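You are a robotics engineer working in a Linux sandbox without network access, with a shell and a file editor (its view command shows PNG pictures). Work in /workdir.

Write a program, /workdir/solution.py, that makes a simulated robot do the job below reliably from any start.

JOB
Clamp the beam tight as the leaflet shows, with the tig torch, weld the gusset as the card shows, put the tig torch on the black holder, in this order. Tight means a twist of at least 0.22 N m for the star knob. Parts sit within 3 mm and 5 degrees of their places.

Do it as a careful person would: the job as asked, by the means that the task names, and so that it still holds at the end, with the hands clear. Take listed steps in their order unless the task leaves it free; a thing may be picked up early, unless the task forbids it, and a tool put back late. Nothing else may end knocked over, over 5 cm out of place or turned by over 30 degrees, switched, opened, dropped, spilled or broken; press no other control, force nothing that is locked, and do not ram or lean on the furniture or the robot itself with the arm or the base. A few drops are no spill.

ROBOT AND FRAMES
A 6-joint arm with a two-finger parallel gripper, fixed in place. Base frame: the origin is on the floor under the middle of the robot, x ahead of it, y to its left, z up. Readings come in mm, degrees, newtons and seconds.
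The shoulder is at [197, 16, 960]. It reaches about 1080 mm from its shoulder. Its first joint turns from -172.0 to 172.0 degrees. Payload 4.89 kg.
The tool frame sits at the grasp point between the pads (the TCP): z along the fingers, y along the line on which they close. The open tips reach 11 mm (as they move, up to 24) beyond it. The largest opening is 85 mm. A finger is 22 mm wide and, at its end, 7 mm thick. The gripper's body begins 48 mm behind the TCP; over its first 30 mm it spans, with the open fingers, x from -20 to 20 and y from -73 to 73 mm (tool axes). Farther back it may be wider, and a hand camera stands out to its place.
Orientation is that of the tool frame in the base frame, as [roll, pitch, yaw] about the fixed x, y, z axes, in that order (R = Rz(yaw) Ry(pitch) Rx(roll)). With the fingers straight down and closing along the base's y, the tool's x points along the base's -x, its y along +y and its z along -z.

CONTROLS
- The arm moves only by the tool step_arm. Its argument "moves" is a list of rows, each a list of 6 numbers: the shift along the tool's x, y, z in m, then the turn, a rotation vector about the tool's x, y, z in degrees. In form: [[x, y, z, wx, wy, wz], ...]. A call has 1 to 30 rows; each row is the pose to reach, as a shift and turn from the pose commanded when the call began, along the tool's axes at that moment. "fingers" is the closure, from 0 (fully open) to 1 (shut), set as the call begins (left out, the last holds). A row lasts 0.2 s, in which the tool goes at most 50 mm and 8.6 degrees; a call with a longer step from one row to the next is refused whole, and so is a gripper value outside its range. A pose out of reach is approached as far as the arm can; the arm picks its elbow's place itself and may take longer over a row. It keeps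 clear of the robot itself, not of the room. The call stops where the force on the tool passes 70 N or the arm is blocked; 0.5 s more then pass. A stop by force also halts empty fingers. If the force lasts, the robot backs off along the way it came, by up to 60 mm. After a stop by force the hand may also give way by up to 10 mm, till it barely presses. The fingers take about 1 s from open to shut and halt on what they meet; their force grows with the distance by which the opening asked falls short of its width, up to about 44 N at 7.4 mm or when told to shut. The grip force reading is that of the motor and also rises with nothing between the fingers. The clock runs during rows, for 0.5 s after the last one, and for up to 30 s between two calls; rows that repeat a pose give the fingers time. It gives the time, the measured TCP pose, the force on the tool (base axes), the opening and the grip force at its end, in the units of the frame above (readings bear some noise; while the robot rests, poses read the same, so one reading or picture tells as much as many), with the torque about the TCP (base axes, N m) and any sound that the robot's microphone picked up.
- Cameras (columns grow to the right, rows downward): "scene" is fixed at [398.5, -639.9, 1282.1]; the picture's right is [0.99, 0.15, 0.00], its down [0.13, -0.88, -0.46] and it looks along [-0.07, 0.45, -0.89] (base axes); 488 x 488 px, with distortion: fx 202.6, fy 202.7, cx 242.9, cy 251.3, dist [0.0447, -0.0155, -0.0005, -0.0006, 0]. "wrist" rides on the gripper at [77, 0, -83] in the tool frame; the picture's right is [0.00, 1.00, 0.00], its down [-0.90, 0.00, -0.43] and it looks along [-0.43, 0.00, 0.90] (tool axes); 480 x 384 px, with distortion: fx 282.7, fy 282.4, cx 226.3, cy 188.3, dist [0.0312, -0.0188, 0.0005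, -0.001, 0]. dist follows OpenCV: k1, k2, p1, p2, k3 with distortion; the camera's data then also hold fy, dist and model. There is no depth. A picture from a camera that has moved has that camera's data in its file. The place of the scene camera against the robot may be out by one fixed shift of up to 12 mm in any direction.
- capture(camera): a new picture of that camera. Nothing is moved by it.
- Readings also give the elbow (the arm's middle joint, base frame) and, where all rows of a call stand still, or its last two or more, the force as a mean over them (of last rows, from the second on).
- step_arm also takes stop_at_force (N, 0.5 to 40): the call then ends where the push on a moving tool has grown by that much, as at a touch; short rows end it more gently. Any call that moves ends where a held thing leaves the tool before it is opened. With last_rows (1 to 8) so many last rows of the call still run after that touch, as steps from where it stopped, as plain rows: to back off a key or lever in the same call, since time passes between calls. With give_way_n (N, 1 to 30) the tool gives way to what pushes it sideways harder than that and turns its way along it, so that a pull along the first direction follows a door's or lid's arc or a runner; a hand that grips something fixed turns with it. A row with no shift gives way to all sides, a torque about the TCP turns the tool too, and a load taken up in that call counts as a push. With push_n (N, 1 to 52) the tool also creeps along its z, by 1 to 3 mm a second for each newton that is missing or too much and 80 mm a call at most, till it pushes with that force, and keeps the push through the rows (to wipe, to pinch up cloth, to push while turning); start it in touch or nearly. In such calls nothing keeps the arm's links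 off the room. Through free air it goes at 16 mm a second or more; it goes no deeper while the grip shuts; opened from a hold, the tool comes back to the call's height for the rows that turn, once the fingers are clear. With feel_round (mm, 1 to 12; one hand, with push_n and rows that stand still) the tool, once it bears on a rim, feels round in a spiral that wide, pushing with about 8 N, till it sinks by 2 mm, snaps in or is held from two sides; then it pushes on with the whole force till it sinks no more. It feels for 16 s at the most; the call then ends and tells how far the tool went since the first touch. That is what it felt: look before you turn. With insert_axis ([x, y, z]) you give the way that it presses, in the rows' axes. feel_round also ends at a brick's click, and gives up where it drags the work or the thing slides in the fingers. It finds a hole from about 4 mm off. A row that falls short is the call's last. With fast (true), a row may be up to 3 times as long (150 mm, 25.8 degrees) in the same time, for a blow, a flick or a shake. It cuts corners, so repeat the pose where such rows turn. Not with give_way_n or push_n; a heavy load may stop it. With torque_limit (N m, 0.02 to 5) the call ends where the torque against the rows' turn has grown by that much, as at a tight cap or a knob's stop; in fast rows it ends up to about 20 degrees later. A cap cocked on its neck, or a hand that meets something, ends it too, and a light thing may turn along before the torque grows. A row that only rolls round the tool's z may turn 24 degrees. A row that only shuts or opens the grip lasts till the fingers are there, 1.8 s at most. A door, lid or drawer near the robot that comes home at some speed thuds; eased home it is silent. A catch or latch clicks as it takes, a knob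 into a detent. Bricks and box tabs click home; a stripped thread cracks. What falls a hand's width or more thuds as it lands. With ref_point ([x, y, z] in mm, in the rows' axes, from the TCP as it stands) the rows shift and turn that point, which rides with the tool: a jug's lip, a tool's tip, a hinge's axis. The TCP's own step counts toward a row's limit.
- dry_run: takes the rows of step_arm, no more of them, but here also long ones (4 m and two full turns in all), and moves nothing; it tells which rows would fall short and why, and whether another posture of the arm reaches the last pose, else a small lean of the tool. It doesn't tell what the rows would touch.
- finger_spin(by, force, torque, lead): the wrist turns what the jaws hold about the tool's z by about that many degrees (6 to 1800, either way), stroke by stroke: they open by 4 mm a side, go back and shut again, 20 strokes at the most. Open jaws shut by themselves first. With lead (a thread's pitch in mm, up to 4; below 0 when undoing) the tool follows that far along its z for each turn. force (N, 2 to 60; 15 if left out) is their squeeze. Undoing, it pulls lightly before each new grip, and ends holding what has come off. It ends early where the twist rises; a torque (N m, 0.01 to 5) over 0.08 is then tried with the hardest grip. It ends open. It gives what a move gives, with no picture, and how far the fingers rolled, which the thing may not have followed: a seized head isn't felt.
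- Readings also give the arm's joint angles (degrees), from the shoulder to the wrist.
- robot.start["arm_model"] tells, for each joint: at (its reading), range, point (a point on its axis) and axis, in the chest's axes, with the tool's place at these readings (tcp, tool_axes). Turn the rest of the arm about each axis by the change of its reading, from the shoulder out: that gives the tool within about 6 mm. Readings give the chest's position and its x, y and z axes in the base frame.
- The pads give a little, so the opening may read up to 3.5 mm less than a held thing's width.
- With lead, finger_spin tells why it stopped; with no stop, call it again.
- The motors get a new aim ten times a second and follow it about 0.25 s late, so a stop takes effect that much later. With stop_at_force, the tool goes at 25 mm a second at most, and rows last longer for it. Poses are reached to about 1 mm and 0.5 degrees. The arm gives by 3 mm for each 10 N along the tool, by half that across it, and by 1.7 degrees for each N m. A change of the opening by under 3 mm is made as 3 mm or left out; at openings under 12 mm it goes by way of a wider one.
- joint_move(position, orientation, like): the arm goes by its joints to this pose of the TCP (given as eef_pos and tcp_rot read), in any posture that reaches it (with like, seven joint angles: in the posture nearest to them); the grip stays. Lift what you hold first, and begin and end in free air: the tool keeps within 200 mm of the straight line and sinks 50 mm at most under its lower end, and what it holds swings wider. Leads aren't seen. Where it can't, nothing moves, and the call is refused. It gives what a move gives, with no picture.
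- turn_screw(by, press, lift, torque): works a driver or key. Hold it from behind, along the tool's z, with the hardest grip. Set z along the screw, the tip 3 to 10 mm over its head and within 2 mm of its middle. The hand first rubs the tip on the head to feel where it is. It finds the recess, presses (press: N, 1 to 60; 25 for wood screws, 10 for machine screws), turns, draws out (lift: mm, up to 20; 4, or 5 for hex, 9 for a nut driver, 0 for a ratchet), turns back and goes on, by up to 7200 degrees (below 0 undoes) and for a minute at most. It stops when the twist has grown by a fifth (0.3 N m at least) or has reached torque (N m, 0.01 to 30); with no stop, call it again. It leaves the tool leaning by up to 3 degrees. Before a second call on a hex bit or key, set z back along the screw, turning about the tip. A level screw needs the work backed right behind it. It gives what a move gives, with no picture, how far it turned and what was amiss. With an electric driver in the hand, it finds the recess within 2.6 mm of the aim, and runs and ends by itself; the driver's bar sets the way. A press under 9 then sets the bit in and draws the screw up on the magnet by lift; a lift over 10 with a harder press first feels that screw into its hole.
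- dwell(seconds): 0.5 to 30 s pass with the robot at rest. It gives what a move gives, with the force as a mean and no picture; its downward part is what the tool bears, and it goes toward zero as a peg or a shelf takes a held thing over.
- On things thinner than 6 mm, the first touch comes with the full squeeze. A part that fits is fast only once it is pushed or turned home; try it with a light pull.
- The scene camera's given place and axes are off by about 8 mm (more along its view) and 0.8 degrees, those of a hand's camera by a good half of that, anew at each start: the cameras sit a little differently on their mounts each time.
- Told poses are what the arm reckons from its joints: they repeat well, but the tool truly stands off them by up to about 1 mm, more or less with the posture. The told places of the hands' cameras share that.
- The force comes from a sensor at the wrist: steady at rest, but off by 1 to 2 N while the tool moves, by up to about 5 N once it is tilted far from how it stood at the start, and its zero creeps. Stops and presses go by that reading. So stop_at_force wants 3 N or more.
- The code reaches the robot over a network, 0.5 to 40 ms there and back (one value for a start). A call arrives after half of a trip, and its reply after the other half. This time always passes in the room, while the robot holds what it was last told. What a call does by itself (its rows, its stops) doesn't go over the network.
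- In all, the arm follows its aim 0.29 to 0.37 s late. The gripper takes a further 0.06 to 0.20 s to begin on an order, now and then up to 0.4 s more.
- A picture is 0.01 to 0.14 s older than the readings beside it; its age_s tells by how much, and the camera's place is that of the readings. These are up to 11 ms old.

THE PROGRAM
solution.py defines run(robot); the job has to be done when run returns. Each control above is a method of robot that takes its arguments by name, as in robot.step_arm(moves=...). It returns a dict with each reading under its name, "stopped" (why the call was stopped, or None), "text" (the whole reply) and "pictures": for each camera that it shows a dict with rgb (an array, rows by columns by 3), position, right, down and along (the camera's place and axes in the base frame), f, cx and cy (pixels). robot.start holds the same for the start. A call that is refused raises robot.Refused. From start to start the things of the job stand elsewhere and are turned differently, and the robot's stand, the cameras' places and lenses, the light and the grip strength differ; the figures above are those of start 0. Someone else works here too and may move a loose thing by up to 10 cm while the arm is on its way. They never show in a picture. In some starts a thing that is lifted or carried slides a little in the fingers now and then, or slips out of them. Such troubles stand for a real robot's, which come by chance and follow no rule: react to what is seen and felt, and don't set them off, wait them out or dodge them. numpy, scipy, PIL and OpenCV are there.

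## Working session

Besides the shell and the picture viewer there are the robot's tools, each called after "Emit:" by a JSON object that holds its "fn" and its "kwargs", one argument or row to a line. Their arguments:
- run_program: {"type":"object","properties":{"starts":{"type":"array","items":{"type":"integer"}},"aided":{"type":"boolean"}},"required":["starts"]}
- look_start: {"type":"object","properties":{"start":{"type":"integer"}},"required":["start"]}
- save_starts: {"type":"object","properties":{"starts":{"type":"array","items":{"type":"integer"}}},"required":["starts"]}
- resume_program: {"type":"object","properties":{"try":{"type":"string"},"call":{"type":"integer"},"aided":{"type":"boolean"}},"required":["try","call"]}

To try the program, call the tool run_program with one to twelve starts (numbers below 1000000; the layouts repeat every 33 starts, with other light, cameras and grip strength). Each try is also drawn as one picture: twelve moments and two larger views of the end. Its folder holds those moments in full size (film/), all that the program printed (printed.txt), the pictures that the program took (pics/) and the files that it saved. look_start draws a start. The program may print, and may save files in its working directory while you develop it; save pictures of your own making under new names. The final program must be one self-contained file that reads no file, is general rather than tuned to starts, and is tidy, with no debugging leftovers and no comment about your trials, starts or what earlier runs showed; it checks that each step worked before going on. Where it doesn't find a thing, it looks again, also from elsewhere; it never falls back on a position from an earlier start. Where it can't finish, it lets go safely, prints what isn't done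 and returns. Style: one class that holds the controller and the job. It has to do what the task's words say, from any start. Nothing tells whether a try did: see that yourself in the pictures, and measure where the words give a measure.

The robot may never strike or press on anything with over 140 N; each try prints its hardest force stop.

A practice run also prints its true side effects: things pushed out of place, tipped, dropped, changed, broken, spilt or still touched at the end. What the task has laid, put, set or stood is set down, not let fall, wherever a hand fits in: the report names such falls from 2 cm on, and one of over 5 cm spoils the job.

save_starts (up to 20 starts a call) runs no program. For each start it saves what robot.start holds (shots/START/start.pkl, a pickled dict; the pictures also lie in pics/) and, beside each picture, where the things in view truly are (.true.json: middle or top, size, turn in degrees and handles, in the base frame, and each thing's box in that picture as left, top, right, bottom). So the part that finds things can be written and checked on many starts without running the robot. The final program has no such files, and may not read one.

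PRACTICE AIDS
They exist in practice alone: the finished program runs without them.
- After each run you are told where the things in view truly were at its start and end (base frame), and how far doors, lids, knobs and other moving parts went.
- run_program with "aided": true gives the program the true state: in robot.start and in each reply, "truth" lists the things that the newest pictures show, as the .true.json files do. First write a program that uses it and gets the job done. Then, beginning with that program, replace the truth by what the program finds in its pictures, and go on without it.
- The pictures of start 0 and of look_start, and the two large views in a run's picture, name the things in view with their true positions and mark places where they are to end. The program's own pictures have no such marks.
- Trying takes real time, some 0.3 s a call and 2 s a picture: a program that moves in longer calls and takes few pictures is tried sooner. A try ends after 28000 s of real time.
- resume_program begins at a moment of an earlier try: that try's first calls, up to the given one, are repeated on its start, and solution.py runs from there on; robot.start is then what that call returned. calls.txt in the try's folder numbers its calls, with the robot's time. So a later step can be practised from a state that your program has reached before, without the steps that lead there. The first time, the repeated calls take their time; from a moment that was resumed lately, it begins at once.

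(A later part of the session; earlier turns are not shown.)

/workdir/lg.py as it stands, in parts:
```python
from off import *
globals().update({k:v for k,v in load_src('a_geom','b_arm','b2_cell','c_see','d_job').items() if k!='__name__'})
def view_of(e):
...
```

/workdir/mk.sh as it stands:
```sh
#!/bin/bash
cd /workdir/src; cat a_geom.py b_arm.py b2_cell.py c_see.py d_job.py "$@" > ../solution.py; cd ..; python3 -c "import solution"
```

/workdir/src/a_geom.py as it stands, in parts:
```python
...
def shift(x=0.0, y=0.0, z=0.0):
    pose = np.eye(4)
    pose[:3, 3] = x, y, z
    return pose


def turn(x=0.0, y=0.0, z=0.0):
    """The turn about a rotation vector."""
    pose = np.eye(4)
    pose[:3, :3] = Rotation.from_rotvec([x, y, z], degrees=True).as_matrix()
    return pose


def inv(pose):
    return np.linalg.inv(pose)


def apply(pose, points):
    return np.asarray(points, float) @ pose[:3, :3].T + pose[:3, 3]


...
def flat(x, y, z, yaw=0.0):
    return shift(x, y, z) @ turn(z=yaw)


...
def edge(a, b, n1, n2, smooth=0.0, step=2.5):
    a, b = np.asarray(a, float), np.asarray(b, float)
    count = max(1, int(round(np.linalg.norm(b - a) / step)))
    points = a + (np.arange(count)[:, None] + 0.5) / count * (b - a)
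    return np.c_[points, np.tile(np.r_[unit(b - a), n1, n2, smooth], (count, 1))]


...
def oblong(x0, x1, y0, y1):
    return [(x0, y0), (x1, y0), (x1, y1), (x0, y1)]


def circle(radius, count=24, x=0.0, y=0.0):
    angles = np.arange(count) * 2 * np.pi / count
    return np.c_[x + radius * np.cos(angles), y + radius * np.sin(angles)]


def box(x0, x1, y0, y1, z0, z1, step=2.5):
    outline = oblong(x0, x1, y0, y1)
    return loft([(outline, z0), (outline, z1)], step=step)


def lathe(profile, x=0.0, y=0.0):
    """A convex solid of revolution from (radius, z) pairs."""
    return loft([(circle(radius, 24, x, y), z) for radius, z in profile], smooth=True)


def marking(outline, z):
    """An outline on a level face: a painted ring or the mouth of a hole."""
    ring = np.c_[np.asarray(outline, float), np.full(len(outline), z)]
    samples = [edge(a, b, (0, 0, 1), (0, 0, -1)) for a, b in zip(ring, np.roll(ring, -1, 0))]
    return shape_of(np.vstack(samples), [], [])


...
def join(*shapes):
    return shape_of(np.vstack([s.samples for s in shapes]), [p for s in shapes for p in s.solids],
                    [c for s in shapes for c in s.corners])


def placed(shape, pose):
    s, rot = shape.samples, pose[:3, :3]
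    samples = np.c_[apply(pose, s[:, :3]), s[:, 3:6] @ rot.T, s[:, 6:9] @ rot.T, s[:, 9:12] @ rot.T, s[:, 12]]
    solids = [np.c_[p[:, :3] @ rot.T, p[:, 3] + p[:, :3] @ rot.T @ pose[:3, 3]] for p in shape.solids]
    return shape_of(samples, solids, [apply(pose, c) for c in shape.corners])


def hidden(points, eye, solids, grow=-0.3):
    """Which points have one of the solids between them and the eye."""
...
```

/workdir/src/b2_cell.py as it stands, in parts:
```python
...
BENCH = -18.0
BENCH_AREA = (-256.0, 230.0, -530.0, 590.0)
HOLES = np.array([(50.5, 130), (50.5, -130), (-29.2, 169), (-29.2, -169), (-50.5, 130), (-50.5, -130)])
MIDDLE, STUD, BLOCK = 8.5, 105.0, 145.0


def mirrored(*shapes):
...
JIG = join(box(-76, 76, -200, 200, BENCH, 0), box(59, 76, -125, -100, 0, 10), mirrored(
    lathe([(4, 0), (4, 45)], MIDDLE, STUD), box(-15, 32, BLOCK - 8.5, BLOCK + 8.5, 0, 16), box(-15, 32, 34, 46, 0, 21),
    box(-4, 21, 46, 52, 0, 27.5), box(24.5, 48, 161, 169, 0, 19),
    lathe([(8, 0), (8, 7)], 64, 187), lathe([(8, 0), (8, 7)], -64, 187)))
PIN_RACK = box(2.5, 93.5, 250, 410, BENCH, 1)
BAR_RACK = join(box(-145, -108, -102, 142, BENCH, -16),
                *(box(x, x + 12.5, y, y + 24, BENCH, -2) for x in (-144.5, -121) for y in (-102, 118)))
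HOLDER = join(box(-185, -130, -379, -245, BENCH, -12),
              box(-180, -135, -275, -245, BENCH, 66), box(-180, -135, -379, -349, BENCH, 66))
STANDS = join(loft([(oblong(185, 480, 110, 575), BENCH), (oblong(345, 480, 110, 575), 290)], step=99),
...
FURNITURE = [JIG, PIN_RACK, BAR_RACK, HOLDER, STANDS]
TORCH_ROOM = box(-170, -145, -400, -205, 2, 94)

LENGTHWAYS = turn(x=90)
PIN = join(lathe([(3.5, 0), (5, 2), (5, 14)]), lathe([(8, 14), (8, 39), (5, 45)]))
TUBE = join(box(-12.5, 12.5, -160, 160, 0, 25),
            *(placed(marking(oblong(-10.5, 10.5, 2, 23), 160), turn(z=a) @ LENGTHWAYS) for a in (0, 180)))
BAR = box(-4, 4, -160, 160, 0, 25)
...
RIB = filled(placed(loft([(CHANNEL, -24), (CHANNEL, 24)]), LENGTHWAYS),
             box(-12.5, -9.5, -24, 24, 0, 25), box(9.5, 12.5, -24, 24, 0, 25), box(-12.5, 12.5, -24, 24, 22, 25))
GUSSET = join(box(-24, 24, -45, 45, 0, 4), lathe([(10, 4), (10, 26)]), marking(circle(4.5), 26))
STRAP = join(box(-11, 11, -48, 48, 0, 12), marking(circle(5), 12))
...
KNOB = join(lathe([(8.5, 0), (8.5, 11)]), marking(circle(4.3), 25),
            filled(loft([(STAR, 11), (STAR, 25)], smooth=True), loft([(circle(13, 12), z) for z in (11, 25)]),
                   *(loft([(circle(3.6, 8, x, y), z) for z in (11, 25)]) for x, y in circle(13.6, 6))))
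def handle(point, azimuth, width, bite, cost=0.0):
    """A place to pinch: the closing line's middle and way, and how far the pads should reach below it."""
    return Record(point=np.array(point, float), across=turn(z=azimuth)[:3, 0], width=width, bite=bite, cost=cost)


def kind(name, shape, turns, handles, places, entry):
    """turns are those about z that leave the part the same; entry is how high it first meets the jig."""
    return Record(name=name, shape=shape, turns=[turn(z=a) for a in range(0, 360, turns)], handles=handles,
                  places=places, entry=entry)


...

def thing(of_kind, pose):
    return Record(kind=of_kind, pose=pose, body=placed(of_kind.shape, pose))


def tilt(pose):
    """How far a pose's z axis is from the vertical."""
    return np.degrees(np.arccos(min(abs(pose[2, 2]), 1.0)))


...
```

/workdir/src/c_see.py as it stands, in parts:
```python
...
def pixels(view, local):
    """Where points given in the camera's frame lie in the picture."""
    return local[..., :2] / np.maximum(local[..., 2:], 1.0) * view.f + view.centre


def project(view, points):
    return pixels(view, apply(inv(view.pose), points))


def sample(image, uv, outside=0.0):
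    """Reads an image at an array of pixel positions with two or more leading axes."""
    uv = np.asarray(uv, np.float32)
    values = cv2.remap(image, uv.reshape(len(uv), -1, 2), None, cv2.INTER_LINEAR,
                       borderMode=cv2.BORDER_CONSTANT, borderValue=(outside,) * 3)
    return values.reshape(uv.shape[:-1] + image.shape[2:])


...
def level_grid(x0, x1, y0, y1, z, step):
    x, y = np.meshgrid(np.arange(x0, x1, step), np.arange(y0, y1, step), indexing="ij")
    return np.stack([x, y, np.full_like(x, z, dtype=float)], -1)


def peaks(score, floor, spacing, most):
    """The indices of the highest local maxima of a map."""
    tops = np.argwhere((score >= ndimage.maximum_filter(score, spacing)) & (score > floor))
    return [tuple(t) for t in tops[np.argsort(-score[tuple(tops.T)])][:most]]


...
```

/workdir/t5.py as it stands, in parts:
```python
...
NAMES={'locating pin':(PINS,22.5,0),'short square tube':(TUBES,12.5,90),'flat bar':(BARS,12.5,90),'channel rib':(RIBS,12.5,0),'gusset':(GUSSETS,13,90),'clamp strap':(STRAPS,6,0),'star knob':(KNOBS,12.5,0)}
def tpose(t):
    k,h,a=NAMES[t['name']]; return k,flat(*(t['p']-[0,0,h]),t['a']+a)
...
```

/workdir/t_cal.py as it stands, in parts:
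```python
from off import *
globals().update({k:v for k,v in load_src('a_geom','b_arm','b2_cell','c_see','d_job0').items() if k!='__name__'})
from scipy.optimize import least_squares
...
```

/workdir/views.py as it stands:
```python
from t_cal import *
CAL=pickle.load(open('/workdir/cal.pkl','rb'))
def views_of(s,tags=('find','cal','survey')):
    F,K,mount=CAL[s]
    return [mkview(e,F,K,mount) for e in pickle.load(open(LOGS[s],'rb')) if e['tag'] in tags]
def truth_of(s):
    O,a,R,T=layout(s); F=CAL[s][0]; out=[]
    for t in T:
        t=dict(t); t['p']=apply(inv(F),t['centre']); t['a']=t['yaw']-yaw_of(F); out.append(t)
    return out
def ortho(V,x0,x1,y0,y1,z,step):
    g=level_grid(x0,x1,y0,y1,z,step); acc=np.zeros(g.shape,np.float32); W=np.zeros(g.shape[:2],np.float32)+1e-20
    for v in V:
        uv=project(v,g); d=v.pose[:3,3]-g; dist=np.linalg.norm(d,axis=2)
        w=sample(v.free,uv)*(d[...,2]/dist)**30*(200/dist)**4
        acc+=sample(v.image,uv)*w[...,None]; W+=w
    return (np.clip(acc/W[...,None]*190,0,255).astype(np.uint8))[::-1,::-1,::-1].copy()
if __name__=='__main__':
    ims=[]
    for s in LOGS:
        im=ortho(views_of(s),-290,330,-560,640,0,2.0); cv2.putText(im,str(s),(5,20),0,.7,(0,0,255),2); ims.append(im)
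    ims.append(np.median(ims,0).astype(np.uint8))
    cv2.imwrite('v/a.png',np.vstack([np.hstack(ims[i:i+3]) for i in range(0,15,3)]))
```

View /workdir/v/a.png

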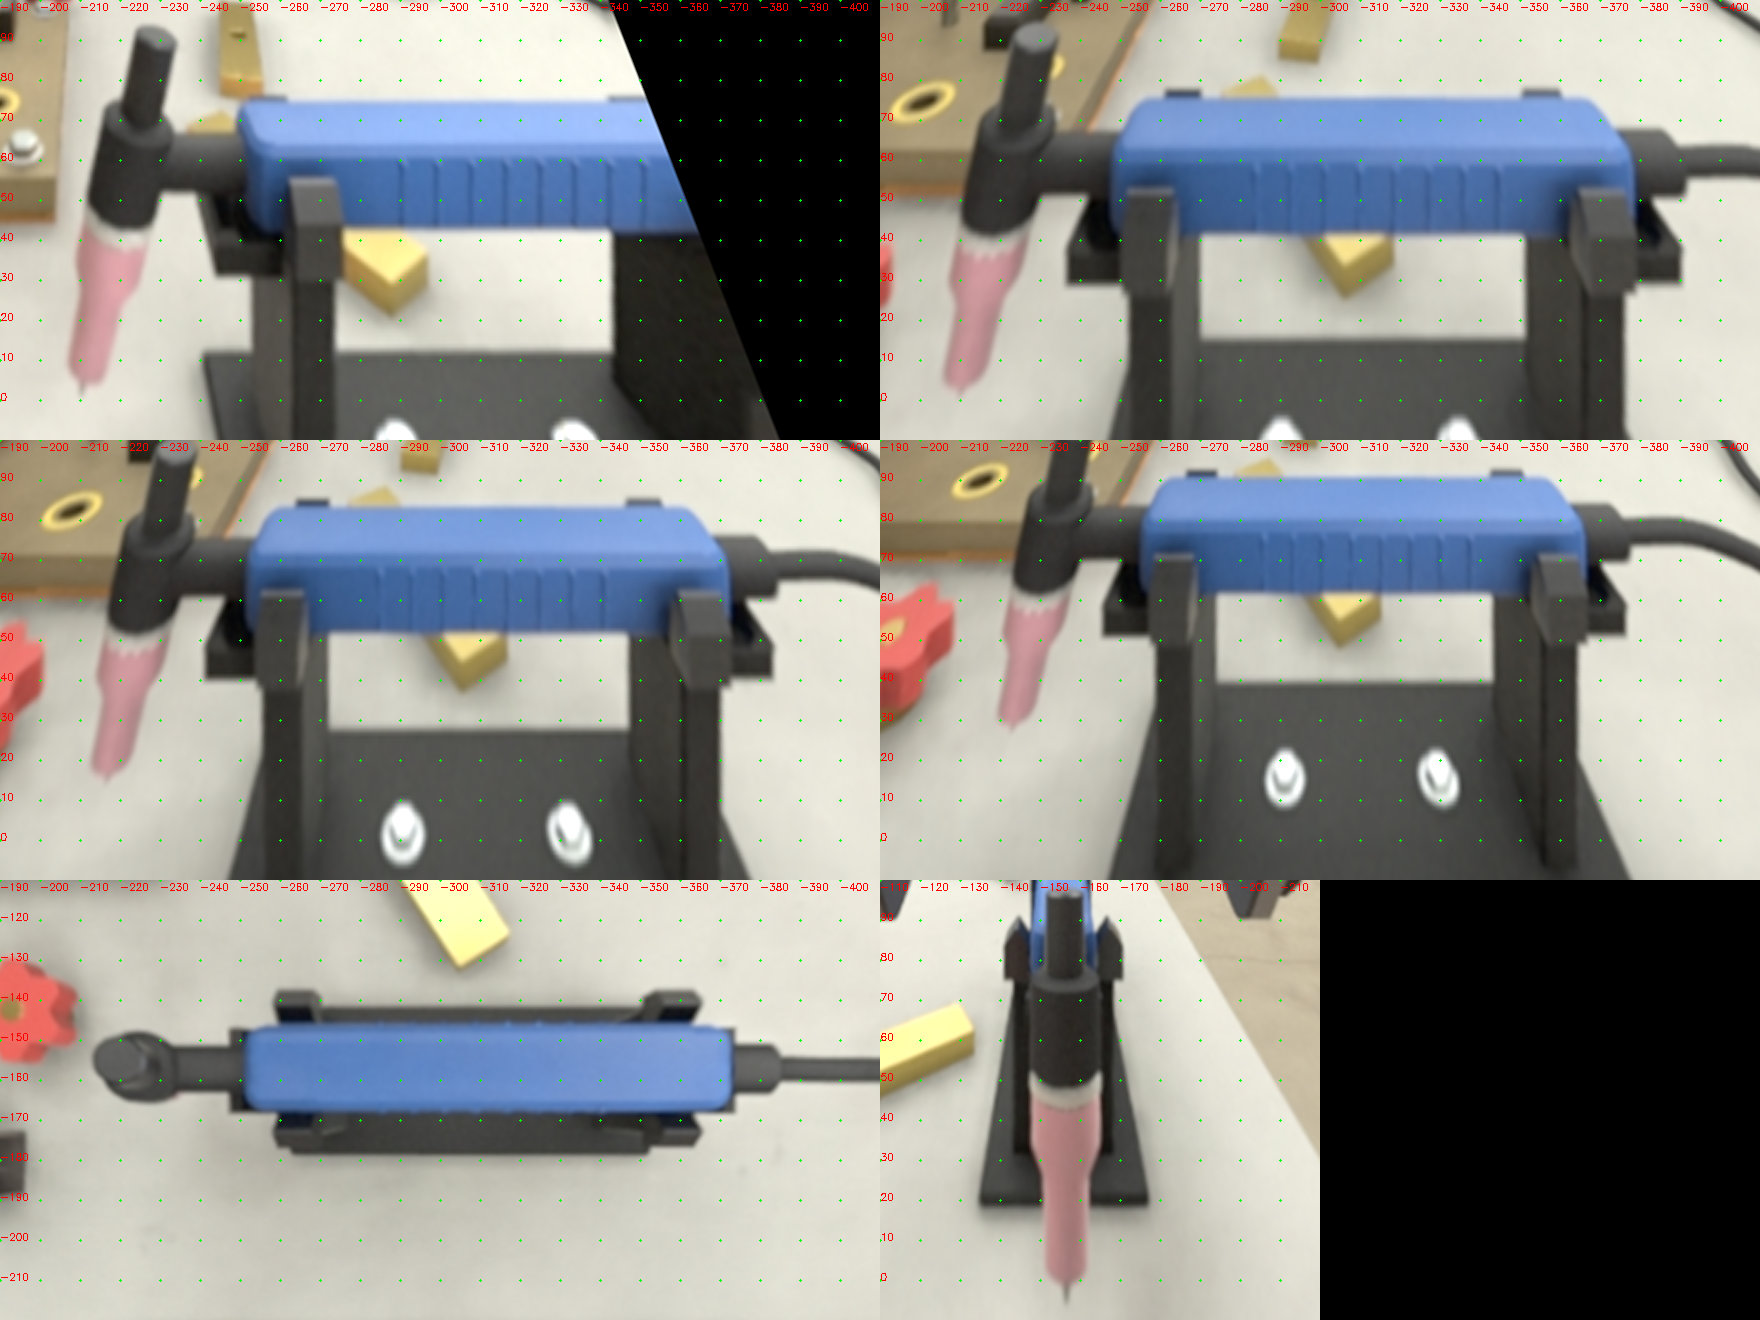

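```bash
cd /workdir && python3 - <<'EOF'
s=open('src/b2_cell.py').read()
a=s.index('def kind('); b=s.index('def thing(')
s=s[:a]+'''def resting(shape, x=0.0, y=0.0):
    """The pose of a shape that lies on the level z = 0 over the origin, after a turn about x or y."""
    pose = turn(x, y)
    corners = apply(pose, np.vstack(shape.corners))
    middle = (corners.min(0) + corners.max(0)) / 2
    return shift(-middle[0], -middle[1], -corners[:, 2].min()) @ pose


def kind(name, shape, turns, falls, handles, places, entry):
    """A sort of part.

    turns is the angle about z after which it looks the same, falls are the other ways it may lie,
    and entry is how far above its place it can first meet the jig.
    """
    corners = np.vstack(shape.corners)
    return Record(name=name, shape=shape, period=turns, turns=[turn(z=a) for a in range(0, 360, turns)],
                  rests=[np.eye(4)] + [resting(shape, *fall) for fall in falls], handles=handles, places=places,
                  entry=entry, middle=(corners.min(0) + corners.max(0)) / 2, reach=np.ptp(corners, axis=0).max() / 2)


PINS = kind("pin", PIN, 15, [(0, 90), (0, 75), (0, 60)],
            [handle((0, 0, z), a, 16, 7, cost) for a in range(0, 180, 15) for z, cost in ((26, 0), (31, 0.6))],
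            [flat(x, y, -14) for x, y in HOLES], 14)
TUBES = kind("square tube", TUBE, 180, [], [handle((0, y, 12.5), 0, 25, 8, abs(y) / 6) for y in (0, 15, -15)],
             [flat(-29, 0, 0)], 31)
BARS = kind("flat bar", BAR, 180, [(0, 90)], [handle((0, y, 12.5), 0, 8, 8, abs(y) / 6) for y in (0, 15, -15)],
            [flat(37.5, 0, 0)], 31)
RIBS = kind("rib", RIB, 180, [(0, 90), (0, 180)], [handle((0, y, 18), 0, 25, 7, abs(y) / 8) for y in (0, 10, -10)]
            + [handle((0, 0, 18), 90, 48, 8, 1)], [flat(MIDDLE, y, 0, 90) for y in (BLOCK, -BLOCK)], 25)
GUSSETS = kind("gusset", GUSSET, 180, [],
               [handle((0, 0, 17), a, 20, 8, 0.3 * (a % 90 > 0)) for a in range(0, 180, 15)], [flat(MIDDLE, 0, 21)], 7)
STRAPS = kind("strap", STRAP, 180, [(0, 90)], [handle((0, y, 6), 0, 22, 4, abs(y) / 12) for y in (0, 18, -18, 36, -36)],
              [flat(MIDDLE, y, 25, 90) for y in (STUD, -STUD)], 20)
KNOBS = kind("star knob", KNOB, 60, [(0, 180)], [handle((0, 0, 19), a, 35, 8) for a in (30, 90, 150)],
             [flat(MIDDLE, y, 37) for y in (STUD, -STUD)], 8)
KIT = PINS, TUBES, BARS, RIBS, GUSSETS, STRAPS, KNOBS


'''+s[b:]
open('src/b2_cell.py','w').write(s)
EOF
cat > src/c2_find.py <<'EOF'


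CELL, DIRECTIONS, BORDER = 1.5, 8, 112


def level_edges(views, area, z):
    """How well the views agree on an edge at each cell of a level, for each direction of the edge."""
    grid = level_grid(*area, z, CELL)
    total, weights = np.zeros((DIRECTIONS, *grid.shape[:2]), np.float32), np.full(grid.shape[:2], 0.3, np.float32)
    for view in views:
        local = apply(inv(view.pose), grid[::8, ::8])
        inside = np.argwhere(sample(view.free, pixels(view, local)) * (local[..., 2] < 480) > 0) * 8
        if not len(inside):
            continue
        patch = tuple(slice(max(lo - 8, 0), hi + 8) for lo, hi in zip(inside.min(0), inside.max(0)))
        local = apply(inv(view.pose), grid[patch])
        uv = pixels(view, local)
        level = sample(view.image, uv)
        weight = sample(view.free, uv) * np.minimum(300 / np.linalg.norm(local, axis=2), 1).astype(np.float32) ** 3
        dx, dy = (cv2.Sobel(level, -1, *order, scale=1 / 8) for order in ((0, 1), (1, 0)))
        xx, yy, xy = (cv2.transform(a * b, np.ones((1, 3))) for a, b in ((dx, dx), (dy, dy), (dx, dy)))
        energy = xx + yy + 1e-9
        strength = weight * np.sqrt(energy) / (np.sqrt(energy) + 0.04)
        for k, angle in enumerate(np.arange(DIRECTIONS) * 2 * np.pi / DIRECTIONS):
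            across = 0.5 + (0.5 * (yy - xx) * float(np.cos(angle)) - xy * float(np.sin(angle))) / energy
            total[k][patch] += strength * (across * across) ** 2
        weights[patch] += weight
    return [np.pad(np.round(255 * m / weights).astype(np.uint16), BORDER) for m in total]


def facing(shape, eye):
    """The edge samples that show from a point, and which of them are on the outline."""
    s = shape.samples
    first, second = (((eye - s[:, :3]) * s[:, k:k + 3]).sum(1) > 0 for k in (6, 9))
    keep = (first != second) | (first & second & (s[:, 12] == 0))
    keep[keep] = ~hidden(s[keep, :3], eye, shape.solids)
    return s[keep], (first != second)[keep]


def top_edges(shape):
    """Up to 60 samples of the level edges that show from above, shared fairly between directions."""
    s = facing(shape, np.array([0, 0, 5000.0]))[0]
    s = s[np.abs(s[:, 5]) < 0.6]
    group = np.round(np.arctan2(s[:, 4], s[:, 3]) / np.pi * 4).astype(int) % 4
    share = np.cumsum(np.bincount(group)[group] ** -0.5)
    return s[np.searchsorted(share, (np.arange(60) + 0.5) / 60 * share[-1])]


def guesses(levels, area, of_kind, rest, floor, most):
    """The poses at which a part, lying in one way on a level floor, best matches the edge maps."""
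    s = top_edges(placed(of_kind.shape, rest))
    period = 360 if tilt(rest) > 1 else of_kind.period
    yaws = np.arange(0, period, min(170 / of_kind.reach, 15))
    maps = [levels(3 * round((floor + z) / 3)) for z in s[:, 2]]
    rows, columns = np.array(maps[0][0].shape) - 2 * BORDER
    best, best_yaw = np.zeros((rows, columns), np.uint16), np.zeros((rows, columns))
    for yaw in yaws:
        cells = np.round(apply(turn(z=yaw), s[:, :3])[:, :2] / CELL).astype(int) + BORDER
        ways = np.round((np.degrees(np.arctan2(s[:, 4], s[:, 3])) + yaw) / 180 * DIRECTIONS).astype(int) % DIRECTIONS
        score = np.zeros_like(best)
        for level, (i, j), way in zip(maps, cells, ways):
            score += level[way][i:i + rows, j:j + columns]
        best_yaw[score > best] = yaw
        best = np.maximum(best, score)
    return [(best[i, j] / 255 / len(s), flat(area[0] + i * CELL, area[2] + j * CELL, floor, best_yaw[i, j]) @ rest)
            for i, j in peaks(best, 0.12 * 255 * len(s), 11, most)]
EOF
sed -i 's/c_see.py d_job.py/c_see.py c2_find.py d_job.py/' mk.sh
sed -i "s/'c_see','d_job0')/'c_see','c2_find','d_job0')/" t_cal.py; sed -i "s/'c_see','d_job')/'c_see','c2_find','d_job')/" lg.py
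cat > t7.py <<'EOF'
from t5 import *
import time
area=(-262,215,-500,590)
for s in map(int,sys.argv[1:]):
    V=views_of(s,('cal','survey')); T=truth_of(s); t0=time.time()
    levels=lru_cache(None)(lambda z:level_edges(V,area,z))
    print('start',s)
    for k in KIT:
        mine=[t for t in T if t['name'] in NAMES and NAMES[t['name']][0] is k]
        for r,rest in enumerate(k.rests if k is PINS else k.rests[:1]):
            G=guesses(levels,area,k,rest,BENCH,14)
            o=[]
            for sc,P in G:
                c=apply(P,k.middle); d=[np.linalg.norm(c-t['p']) for t in mine]
                o.append(f'{sc:.2f}'+(f'*{min(d):.0f}' if d and min(d)<12 else ''))
            print('  ',k.name,r,len(mine),' '.join(o),'t',round(time.time()-t0,1))
EOF
python3 t7.py 2 34 11
```

```text
start 2
   pin 0 6 0.56*1 0.50*1 0.49*1 0.44*0 0.43*1 0.40 0.36 0.32 0.28 0.28 0.27 0.27 0.26 0.26 t 0.8
   pin 1 6 0.38 0.37 0.37 0.37 0.37 0.36 0.36 0.36 0.36 0.36*7 0.35 0.35 0.35 0.34 t 2.6
   pin 2 6 0.36*5 0.35 0.34 0.34 0.34 0.34 0.34 0.33 0.33 0.33 0.33 0.33 0.33 0.33 t 3.5
   pin 3 6 0.37 0.36 0.36*6 0.35 0.35 0.34 0.34 0.34 0.34 0.34 0.33 0.33 0.33 0.33 t 5.3
   square tube 0 1 0.58*1 0.42 0.41 0.40 0.39 0.38 0.37 0.37 0.37 0.36 0.36 0.36 0.36 0.36 t 5.8
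   flat bar 0 1 0.54 0.53 0.52 0.52 0.52 0.50*4 0.49 0.48 0.45 0.44 0.44 0.44 0.42 0.42 t 6.4
   rib 0 2 0.56*1 0.53*1 0.48 0.45 0.45 0.45 0.40 0.40 0.39 0.39 0.38 0.38 0.38 0.38 t 6.5
   gusset 0 1 0.62*1 0.31 0.31 0.30 0.30 0.29 0.29 0.29 0.29 0.29 0.27 0.27 0.27 0.26 t 6.7
   strap 0 2 0.76*1 0.73*1 0.33 0.33 0.33 0.33 0.32 0.31 0.31 0.31 0.31 0.31 0.31 0.31 t 6.9
   star knob 0 2 0.62*1 0.54*0 0.31 0.31 0.31 0.30 0.29 0.29 0.27*12 0.26 0.26 0.26 0.25 0.25 t 6.9
start 34
   pin 0 7 0.50*2 0.50*1 0.45*2 0.45*1 0.36*2 0.33 0.32 0.30 0.30 0.30 0.28 0.28 0.28 0.27 t 0.7
   pin 1 7 0.38 0.36 0.35 0.35 0.34 0.34 0.34 0.33 0.33 0.33 0.33 0.33 0.32 0.32 t 2.4
   pin 2 7 0.38 0.37 0.36 0.34 0.33 0.33 0.33 0.33 0.33 0.33 0.32 0.32 0.32 0.32 t 3.3
   pin 3 7 0.40 0.37 0.37 0.37 0.36 0.36 0.35 0.34 0.34 0.34 0.34 0.33 0.33 0.33 t 5.1
   square tube 0 1 0.55*2 0.42 0.42 0.41 0.41 0.41 0.40 0.39 0.39 0.39 0.38 0.38 0.38 0.38 t 5.7
   flat bar 0 2 0.54 0.54 0.54 0.54 0.53 0.52 0.52 0.52 0.50 0.49 0.49 0.49 0.49 0.49 t 6.2
   rib 0 2 0.52 0.51*2 0.49 0.48 0.48*2 0.42 0.42 0.41 0.40 0.40 0.39 0.39 0.38 0.38 t 6.3
   gusset 0 1 0.66*1 0.32 0.31 0.31 0.30 0.30 0.29 0.29 0.28 0.27 0.27 0.27 0.27 0.26 t 6.5
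   strap 0 2 0.73*2 0.69*1 0.34 0.34 0.33 0.33 0.33 0.32 0.32 0.32 0.32 0.32 0.32 0.31 t 6.7
   star knob 0 3 0.59*0 0.54*2 0.34 0.31 0.29 0.29 0.28 0.28 0.27 0.27 0.26 0.26 0.25 0.25 t 6.7
start 11
   pin 0 6 0.54*2 0.51*2 0.48*2 0.48*2 0.42*2 0.38 0.33 0.28 0.28 0.27 0.27 0.27 0.27 0.27 t 0.7
   pin 1 6 0.42*8 0.37*6 0.37 0.36 0.36 0.35 0.34 0.34 0.34 0.34 0.34 0.34 0.34 0.33 t 2.4
   pin 2 6 0.39*6 0.36 0.35 0.35 0.35 0.33 0.33 0.32 0.32 0.32 0.32 0.31 0.31 0.31 t 3.4
   pin 3 6 0.40 0.37 0.37*10 0.37 0.36 0.35 0.34 0.34 0.33 0.33 0.33 0.33 0.33 0.33 t 5.2
   square tube 0 1 0.55*2 0.47 0.47 0.47 0.46 0.46 0.46 0.45 0.44 0.43 0.43 0.43 0.43 0.42 t 5.7
   flat bar 0 1 0.62*2 0.55 0.54 0.51 0.50 0.50 0.49 0.49 0.49 0.49 0.48 0.48 0.47 0.47 t 6.2
   rib 0 2 0.54*2 0.54*2 0.52 0.48 0.45 0.43 0.42 0.40 0.40 0.40 0.39 0.39 0.39 0.38 t 6.3
   gusset 0 1 0.65*1 0.36 0.32 0.31 0.31 0.29 0.29 0.28 0.27 0.27 0.27 0.27 0.27 0.26 t 6.5
   strap 0 2 0.77*1 0.71*2 0.34 0.34 0.34 0.34 0.34 0.33 0.33 0.33 0.33 0.33 0.33 0.33 t 6.7
   star knob 0 2 0.63*1 0.56*2 0.34 0.30 0.30 0.30 0.29 0.28 0.28 0.27*12 0.26 0.26 0.25 0.25 t 6.7
```

```bash
cd /workdir && python3 - <<'EOF'
s=open('src/b2_cell.py').read()
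s=s.replace("PIN_RACK = box(2.5, 93.5, 250, 410, BENCH, 1)","PIN_RACK = join(box(2.5, 93.5, 250, 410, BENCH, 1),\n                *(marking(circle(6, 16, x, y), 1) for x in (23.5, 73.5) for y in (275, 330, 385)))")
s=s.replace("TORCH_ROOM = box(-170, -145, -400, -205, 2, 94)",'''BENCH_TOP = marking(oblong(*BENCH_AREA), BENCH)

TORCH_HOME = flat(-156.5, -312, 60)
TORCH_HEAD = shift(0, 101.5, -58.3) @ turn(x=11.8)
TORCH = join(box(-11, 11, -61, 61, -10, 10), placed(lathe([(6.5, -84), (6.5, -61)]), LENGTHWAYS),
             placed(lathe([(6, 61), (6, 74)]), LENGTHWAYS),
             *(placed(lathe(profile), TORCH_HEAD) for profile in (
                 [(0.3, 0), (1, 2), (1, 5)], [(4.7, 5), (5.3, 27)], [(5.3, 27), (8.3, 36), (8.7, 70)], [(5, 70), (5, 92)])))
TORCH_ROOM = placed(TORCH, TORCH_HOME)''')
s=s.replace("box(-180, -135, -275, -245, BENCH, 66), box(-180, -135, -379, -349, BENCH, 66))","*(box(-177, -136, y, y + 12, BENCH, 66) for y in (-267, -369)),\n              *(box(-168, -145, y, y + 15, 39, 52) for y in (-255, -384)))")
s=s.replace("BENCH_AREA = (-256.0, 230.0, -530.0, 590.0)","BENCH_AREA = (-251.5, 480.0, -545.0, 590.0)")
open('src/b2_cell.py','w').write(s)
s=open('src/c2_find.py').read()
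s+='''

def without(view, bodies, outlines=()):
    """The view with these bodies, and the edges of those outlines, masked out."""
    mask = np.zeros(view.free.shape, np.uint8)
    for corners in (c for body in bodies for c in body.corners):
        local = apply(inv(view.pose), corners)
        if local[:, 2].min() > 10:
            cv2.fillConvexPoly(mask, cv2.convexHull(pixels(view, local).round().astype(np.int32)), 1)
    for shape in outlines:
        local = apply(inv(view.pose), facing(shape, view.pose[:3, 3])[0][:, :3])
        for uv in pixels(view, local[local[:, 2] > 10]).round().astype(int).tolist():
            cv2.circle(mask, uv, 1, 1, -1)
    return Record(**{**vars(view), "free": view.free * (1 - cv2.dilate(mask, np.ones((4, 4))))})
'''
open('src/c2_find.py','w').write(s)
EOF
cat > t7.py <<'EOF'
from t5 import *
import time
area=(-262,215,-500,590)
def uniq(T):
    o=[]
    for t in T:
        if not any(np.linalg.norm(t['p']-u['p'])<3 for u in o): o.append(t)
    return o
if __name__=='__main__':
 for s in map(int,sys.argv[1:]):
    V=views_of(s,('cal','survey')); T=uniq(truth_of(s)); t0=time.time()
    V=[without(v,[JIG,HOLDER,TORCH_ROOM],[PIN_RACK,BAR_RACK,BENCH_TOP]) for v in V]
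    print('start',s)
    for k in (STRAPS,KNOBS,GUSSETS,TUBES,BARS,RIBS,PINS):
        mine=[t for t in T if t['name'] in NAMES and NAMES[t['name']][0] is k]
        for r,rest in enumerate(k.rests if k is PINS else k.rests[:1]):
            if r<2: levels=lru_cache(None)(lambda z:level_edges(V,area,z))
            G=guesses(levels,area,k,rest,BENCH,9 if k is PINS else 5)
            o=[]
            for sc,P in G:
                c=apply(P,k.middle); d=[np.linalg.norm(c-t['p']) for t in mine]
                o.append(f'{sc:.2f}'+(f'*{min(d):.0f}' if d and min(d)<12 else f'({c[0]:.0f},{c[1]:.0f})' if r and len(o)<3 else ''))
            if k in(BARS,RIBS,PINS): print('  ',k.name,r,len(mine),' '.join(o),'t',round(time.time()-t0,1))
            if r==0: V=[without(v,[placed(k.shape,tpose(t)[1]) for t in mine if t['tilt']<20]) for v in V]
EOF
python3 t7.py 2 34 11 31 13 30 24
```

```text
Traceback (most recent call last):
  File "/workdir/t7.py", line 1, in <module>
    from t5 import *
  File "/workdir/t5.py", line 1, in <module>
    from views import *
  File "/workdir/views.py", line 1, in <module>
    from t_cal import *
  File "/workdir/t_cal.py", line 2, in <module>
    globals().update({k:v for k,v in load_src('a_geom','b_arm','b2_cell','c_see','c2_find','d_job0').items() if k!='__name__'})
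                                     ~~~~~~~~^^^^^^^^^^^^^^^^^^^^^^^^^^^^^^^^^^^^^^^^^^^^^^^^^^^^^^^
  File "/workdir/off.py", line 6, in load_src
    for n in names: exec(compile(open(f'/workdir/src/{n}.py').read(),n,'exec'),g)
                    ~~~~^^^^^^^^^^^^^^^^^^^^^^^^^^^^^^^^^^^^^^^^^^^^^^^^^^^^^^^^^
  File "b2_cell", line 35, in <module>
NameError: name 'LENGTHWAYS' is not defined
```

```bash
cd /workdir && python3 - <<'EOF'
s=open('src/b2_cell.py').read()
s=s.replace("LENGTHWAYS = turn(x=90)\n","").replace("MIDDLE, STUD, BLOCK = 8.5, 105.0, 145.0\n","MIDDLE, STUD, BLOCK = 8.5, 105.0, 145.0\nLENGTHWAYS = turn(x=90)\n")
open('src/b2_cell.py','w').write(s)
EOF
python3 t7.py 2 34 11 31 13 30 24
```

```text
start 2
   flat bar 0 1 0.54 0.53 0.52 0.52 0.52 t 4.0
   rib 0 2 0.56*1 0.53*1 0.35 0.34 0.34 t 4.4
   pin 0 6 0.56*1 0.50*1 0.49*1 0.43*1 0.39*1 0.32 0.26 0.26 0.24 t 5.1
   pin 1 6 0.38(144,-166) 0.37(186,205) 0.37(186,182) 0.37 0.37 0.36 0.36 0.36 0.36 t 6.9
   pin 2 6 0.34(184,273) 0.34(185,211) 0.34(185,229) 0.33 0.33 0.33 0.33 0.32 0.32 t 7.9
   pin 3 6 0.34(182,151) 0.33(181,167) 0.32(177,421) 0.32 0.32*9 0.31 0.31 0.30 0.30 t 9.7
start 34
   flat bar 0 1 0.54 0.54 0.54 0.54 0.53 t 3.9
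   rib 0 2 0.51*2 0.48*2 0.35 0.34 0.34 t 4.4
   pin 0 6 0.50*2 0.50*1 0.49*1 0.45*2 0.36*2 0.22 0.22 0.21 0.21 t 5.1
   pin 1 6 0.38(144,-164) 0.35(131,-143) 0.34(168,-269) 0.34 0.33 0.33 0.30 0.30 0.29 t 6.7
   pin 2 6 0.31(155,-219) 0.31(154,-206) 0.30(152,-197) 0.30 0.30 0.30 0.30 0.30 0.29 t 7.7
   pin 3 6 0.32*3 0.31(164,-265) 0.31(164,-263) 0.30 0.29 0.29 0.29 0.29 0.29 t 9.5
start 11
   flat bar 0 1 0.61*2 0.55 0.55 0.52 0.50 t 3.9
   rib 0 2 0.54*2 0.54*2 0.33 0.32 0.32 t 4.3
   pin 0 6 0.54*2 0.50*1 0.48*2 0.45*2 0.42*2 0.23 0.22 0.22 0.22 t 5.1
   pin 1 6 0.38*5 0.35(130,-142) 0.34(167,-268) 0.32 0.32 0.32 0.31 0.31 0.30 t 6.7
   pin 2 6 0.41*4 0.31(134,-148) 0.29(169,-271) 0.29 0.28 0.28 0.28 0.28 0.28 t 7.6
   pin 3 6 0.35(109,133) 0.30(131,-143) 0.30(164,-263) 0.29 0.29 0.29 0.29 0.29 0.29 t 9.3
start 31
   flat bar 0 1 0.60*1 0.52 0.51 0.50 0.50 t 3.8
   rib 0 2 0.52*2 0.47*2 0.33 0.32 0.32 t 4.2
   pin 0 6 0.49*1 0.45*1 0.42*1 0.39*2 0.37*1 0.27 0.26 0.25 0.25 t 4.9
   pin 1 6 0.37(144,-166) 0.36(130,-142) 0.34*5 0.34 0.33 0.33 0.33 0.33 0.32*11 t 6.6
   pin 2 6 0.34*6 0.31(152,-206) 0.31(151,-194) 0.30 0.30 0.30 0.29 0.29 0.29 t 7.5
   pin 3 6 0.33*6 0.30(2,288) 0.29(161,-274) 0.29 0.28 0.28 0.28 0.28 0.28 t 10.3
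start 13
   flat bar 0 1 0.52 0.52 0.51 0.50 0.50 t 6.3
   rib 0 2 0.52*1 0.48*1 0.34 0.32 0.31 t 7.1
   pin 0 6 0.57*1 0.49*1 0.47*1 0.41*1 0.36*1 0.26 0.26 0.25 0.25 t 8.2
   pin 1 6 0.38*1 0.38(144,-164) 0.35(131,-142) 0.33 0.33 0.33 0.33 0.33 0.33 t 10.9
   pin 2 6 0.36*2 0.31(152,-197) 0.30(154,-212) 0.30 0.30 0.30 0.30 0.29 0.29 t 12.6
   pin 3 6 0.32(205,178) 0.32*6 0.31(161,-274) 0.29 0.29 0.28 0.28 0.28 0.28 t 15.4
start 30
   flat bar 0 1 0.56 0.55 0.55 0.55 0.55 t 5.3
   rib 0 2 0.55*1 0.48*1 0.37 0.36 0.34 t 5.9
   pin 0 6 0.52*1 0.49*1 0.47*1 0.45*2 0.43*1 0.30 0.27 0.26 0.25 t 6.9
   pin 1 6 0.38*8 0.38(144,-166) 0.36(194,241) 0.36 0.36 0.35 0.35 0.35 0.35 t 9.5
   pin 2 6 0.36*9 0.34(193,250) 0.33(190,298) 0.33 0.33 0.33 0.33 0.33 0.33 t 11.3
   pin 3 6 0.34(101,447) 0.34(177,423) 0.31(193,152) 0.31 0.30 0.30 0.30 0.30 0.30 t 14.3
start 24
   flat bar 0 1 0.48*3 0.42 0.42 0.42 0.42 t 6.5
   rib 0 2 0.50*1 0.48*2 0.34 0.34 0.33 t 7.1
   pin 0 6 0.53*1 0.49*1 0.48*2 0.45*1 0.43*2 0.26 0.23 0.22 0.21 t 8.2
   pin 1 6 0.37*1 0.34(130,-142) 0.34(144,-164) 0.33 0.29 0.29 0.29 0.29 0.29 t 10.8
   pin 2 6 0.35*2 0.29(134,-148) 0.29(146,-165) 0.28 0.28 0.27 0.26 0.26 0.26 t 12.4
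   pin 3 6 0.32*10 0.29(2,321) 0.28(167,-268) 0.28 0.28 0.28 0.27 0.27 0.27 t 15.0
```

```bash
cd /workdir && cat > t8.py <<'EOF'
from t7 import *
P={}
def add(n,v,pts,wb):
    uv=project(v,np.array(pts))[None]; ok=(sample(v.free,uv)[0]>.99)&(np.linalg.norm(np.array(pts)-v.pose[:3,3],axis=1)<420)
    P.setdefault(n,[]).append(sample(v.image,uv)[0][ok]/wb)
for s in LOGS:
    V=views_of(s,('survey',)); T=uniq(truth_of(s))
    g=level_grid(-240,180,-480,560,BENCH,12)
    px=np.vstack([sample(v.image,project(v,g))[(sample(v.free,project(v,g))>.99)] for v in V])
    wb=np.median(px/px.mean(1,keepdims=True),0); print(s,wb,np.percentile(px.mean(1),[25,50,75]))
    for v in V:
        add('bench',v,[(x,y,BENCH) for x in(-240,150) for y in (-420,-60,60,540)],wb)
        add('wood',v,[(48,y,1) for y in(260,300,350,400)],wb)
        add('plate',v,[(x,y,0) for y in(-70,0,70) for x in(-50,55)],wb)
        add('cable',v,[(144,-165,-14),(131,-143,-14)],wb)
        for t in T:
            if t['name'] in NAMES and t['tilt']<20:
                k,p=tpose(t)
                pts={'square tube':[(0,y,25) for y in range(-140,141,40)],'flat bar':[(0,y,25) for y in range(-140,141,40)],'rib':[(0,y,25) for y in(-15,0,15)],'gusset':[(x,y,4) for x in(-15,15) for y in(-35,35)],'strap':[(0,y,12) for y in(-35,-20,20,35)],'star knob':[(9,0,25),(-9,0,25)],'pin':[(0,0,45)]}[k.name]
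                add(k.name,v,apply(p,pts),wb)
            elif t['name']=='locating pin': add('lying',v,[t['p']],wb)
im=np.full((900,1800,3),255,np.uint8)
cols=[(0,0,0),(0,120,255),(0,160,160),(90,90,90),(255,0,0),(255,0,255),(0,180,0),(255,180,0),(0,0,255),(0,220,220),(150,0,80),(120,120,255)]
for (n,a),c in zip(P.items(),cols):
    a=np.clip(np.vstack(a),0.01,9); f=np.c_[a.mean(1),np.log(a[:,0]/a[:,1]),np.log(a[:,2]/a[:,1])]
    print(f'{n:12s}',len(a),*[np.percentile(f[:,i],[2,15,50,85,98]) for i in range(3)])
EOF
python3 t8.py
```

```text
2 [1.11 1.01 0.87] [0.75 0.92 1.01]
31 [1.08 1.02 0.9 ] [0.77 0.92 1.01]
0 [1.08 1.03 0.89] [0.77 0.91 1.01]
10 [1.09 1.02 0.89] [0.73 0.9  0.99]
11 [1.05 1.02 0.93] [0.74 0.91 1.  ]
13 [1.05 1.03 0.92] [0.77 0.93 1.01]
17 [1.07 1.01 0.91] [0.77 0.92 1.01]
20 [1.07 1.03 0.9 ] [0.74 0.91 1.01]
21 [1.08 1.03 0.89] [0.76 0.92 1.  ]
24 [1.08 1.02 0.9 ] [0.72 0.88 0.99]
30 [1.06 1.03 0.92] [0.76 0.92 1.01]
34 [1.07 1.03 0.9 ] [0.78 0.94 1.02]
36 [1.1  1.03 0.88] [0.73 0.92 1.  ]
37 [1.08 1.02 0.9 ] [0.77 0.92 1.02]
bench        347 [0.62 0.78 0.97 1.14 1.23] [-0.02 -0.01 -0.    0.    0.32] [-0.02 -0.01  0.01  0.02  0.03]
wood         337 [0.58 0.68 0.79 0.93 1.02] [0.14 0.16 0.2  0.23 0.25] [-0.27 -0.24 -0.2  -0.16 -0.14]
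plate        477 [0.45 0.56 0.82 1.01 1.16] [0.1  0.11 0.12 0.14 0.14] [-0.35 -0.32 -0.3  -0.28 -0.26]
cable        159 [0.32 0.44 0.58 0.75 0.88] [-0.02 -0.01 -0.    0.    0.01] [-0.    0.    0.02  0.02  0.03]
pin          289 [0.56 0.63 1.02 1.63 1.8 ] [-0.07 -0.06 -0.05 -0.04 -0.03] [-0.06 -0.04  0.03  0.11  0.16]
lying        45 [0.66 0.8  1.17 1.53 1.75] [-0.07 -0.06 -0.05 -0.04 -0.03] [-0.04 -0.01  0.04  0.07  0.11]
square tube  290 [0.44 0.5  0.65 0.74 0.91] [0.06 0.06 0.08 0.09 0.1 ] [-0.03 -0.01  0.01  0.02  0.03]
flat bar     410 [0.46 0.51 0.73 0.85 0.92] [0.05 0.06 0.07 0.09 0.1 ] [-0.03 -0.01  0.01  0.02  0.03]
rib          361 [0.39 0.43 0.53 0.76 0.89] [0.05 0.06 0.07 0.08 0.09] [-0.04 -0.02  0.    0.02  0.03]
gusset       213 [0.39 0.46 0.57 0.79 0.97] [0.03 0.05 0.07 0.09 0.11] [-0.04 -0.02  0.    0.02  0.03]
strap        552 [0.68 0.88 1.05 1.25 1.42] [-0.07 -0.01  0.1   0.13  0.14] [-0.65 -0.62 -0.57 -0.41 -0.27]
star knob    246 [0.58 0.63 0.71 0.82 0.93] [0.82 0.86 0.93 1.03 1.1 ] [-0.05 -0.01  0.01  0.03  0.04]
```

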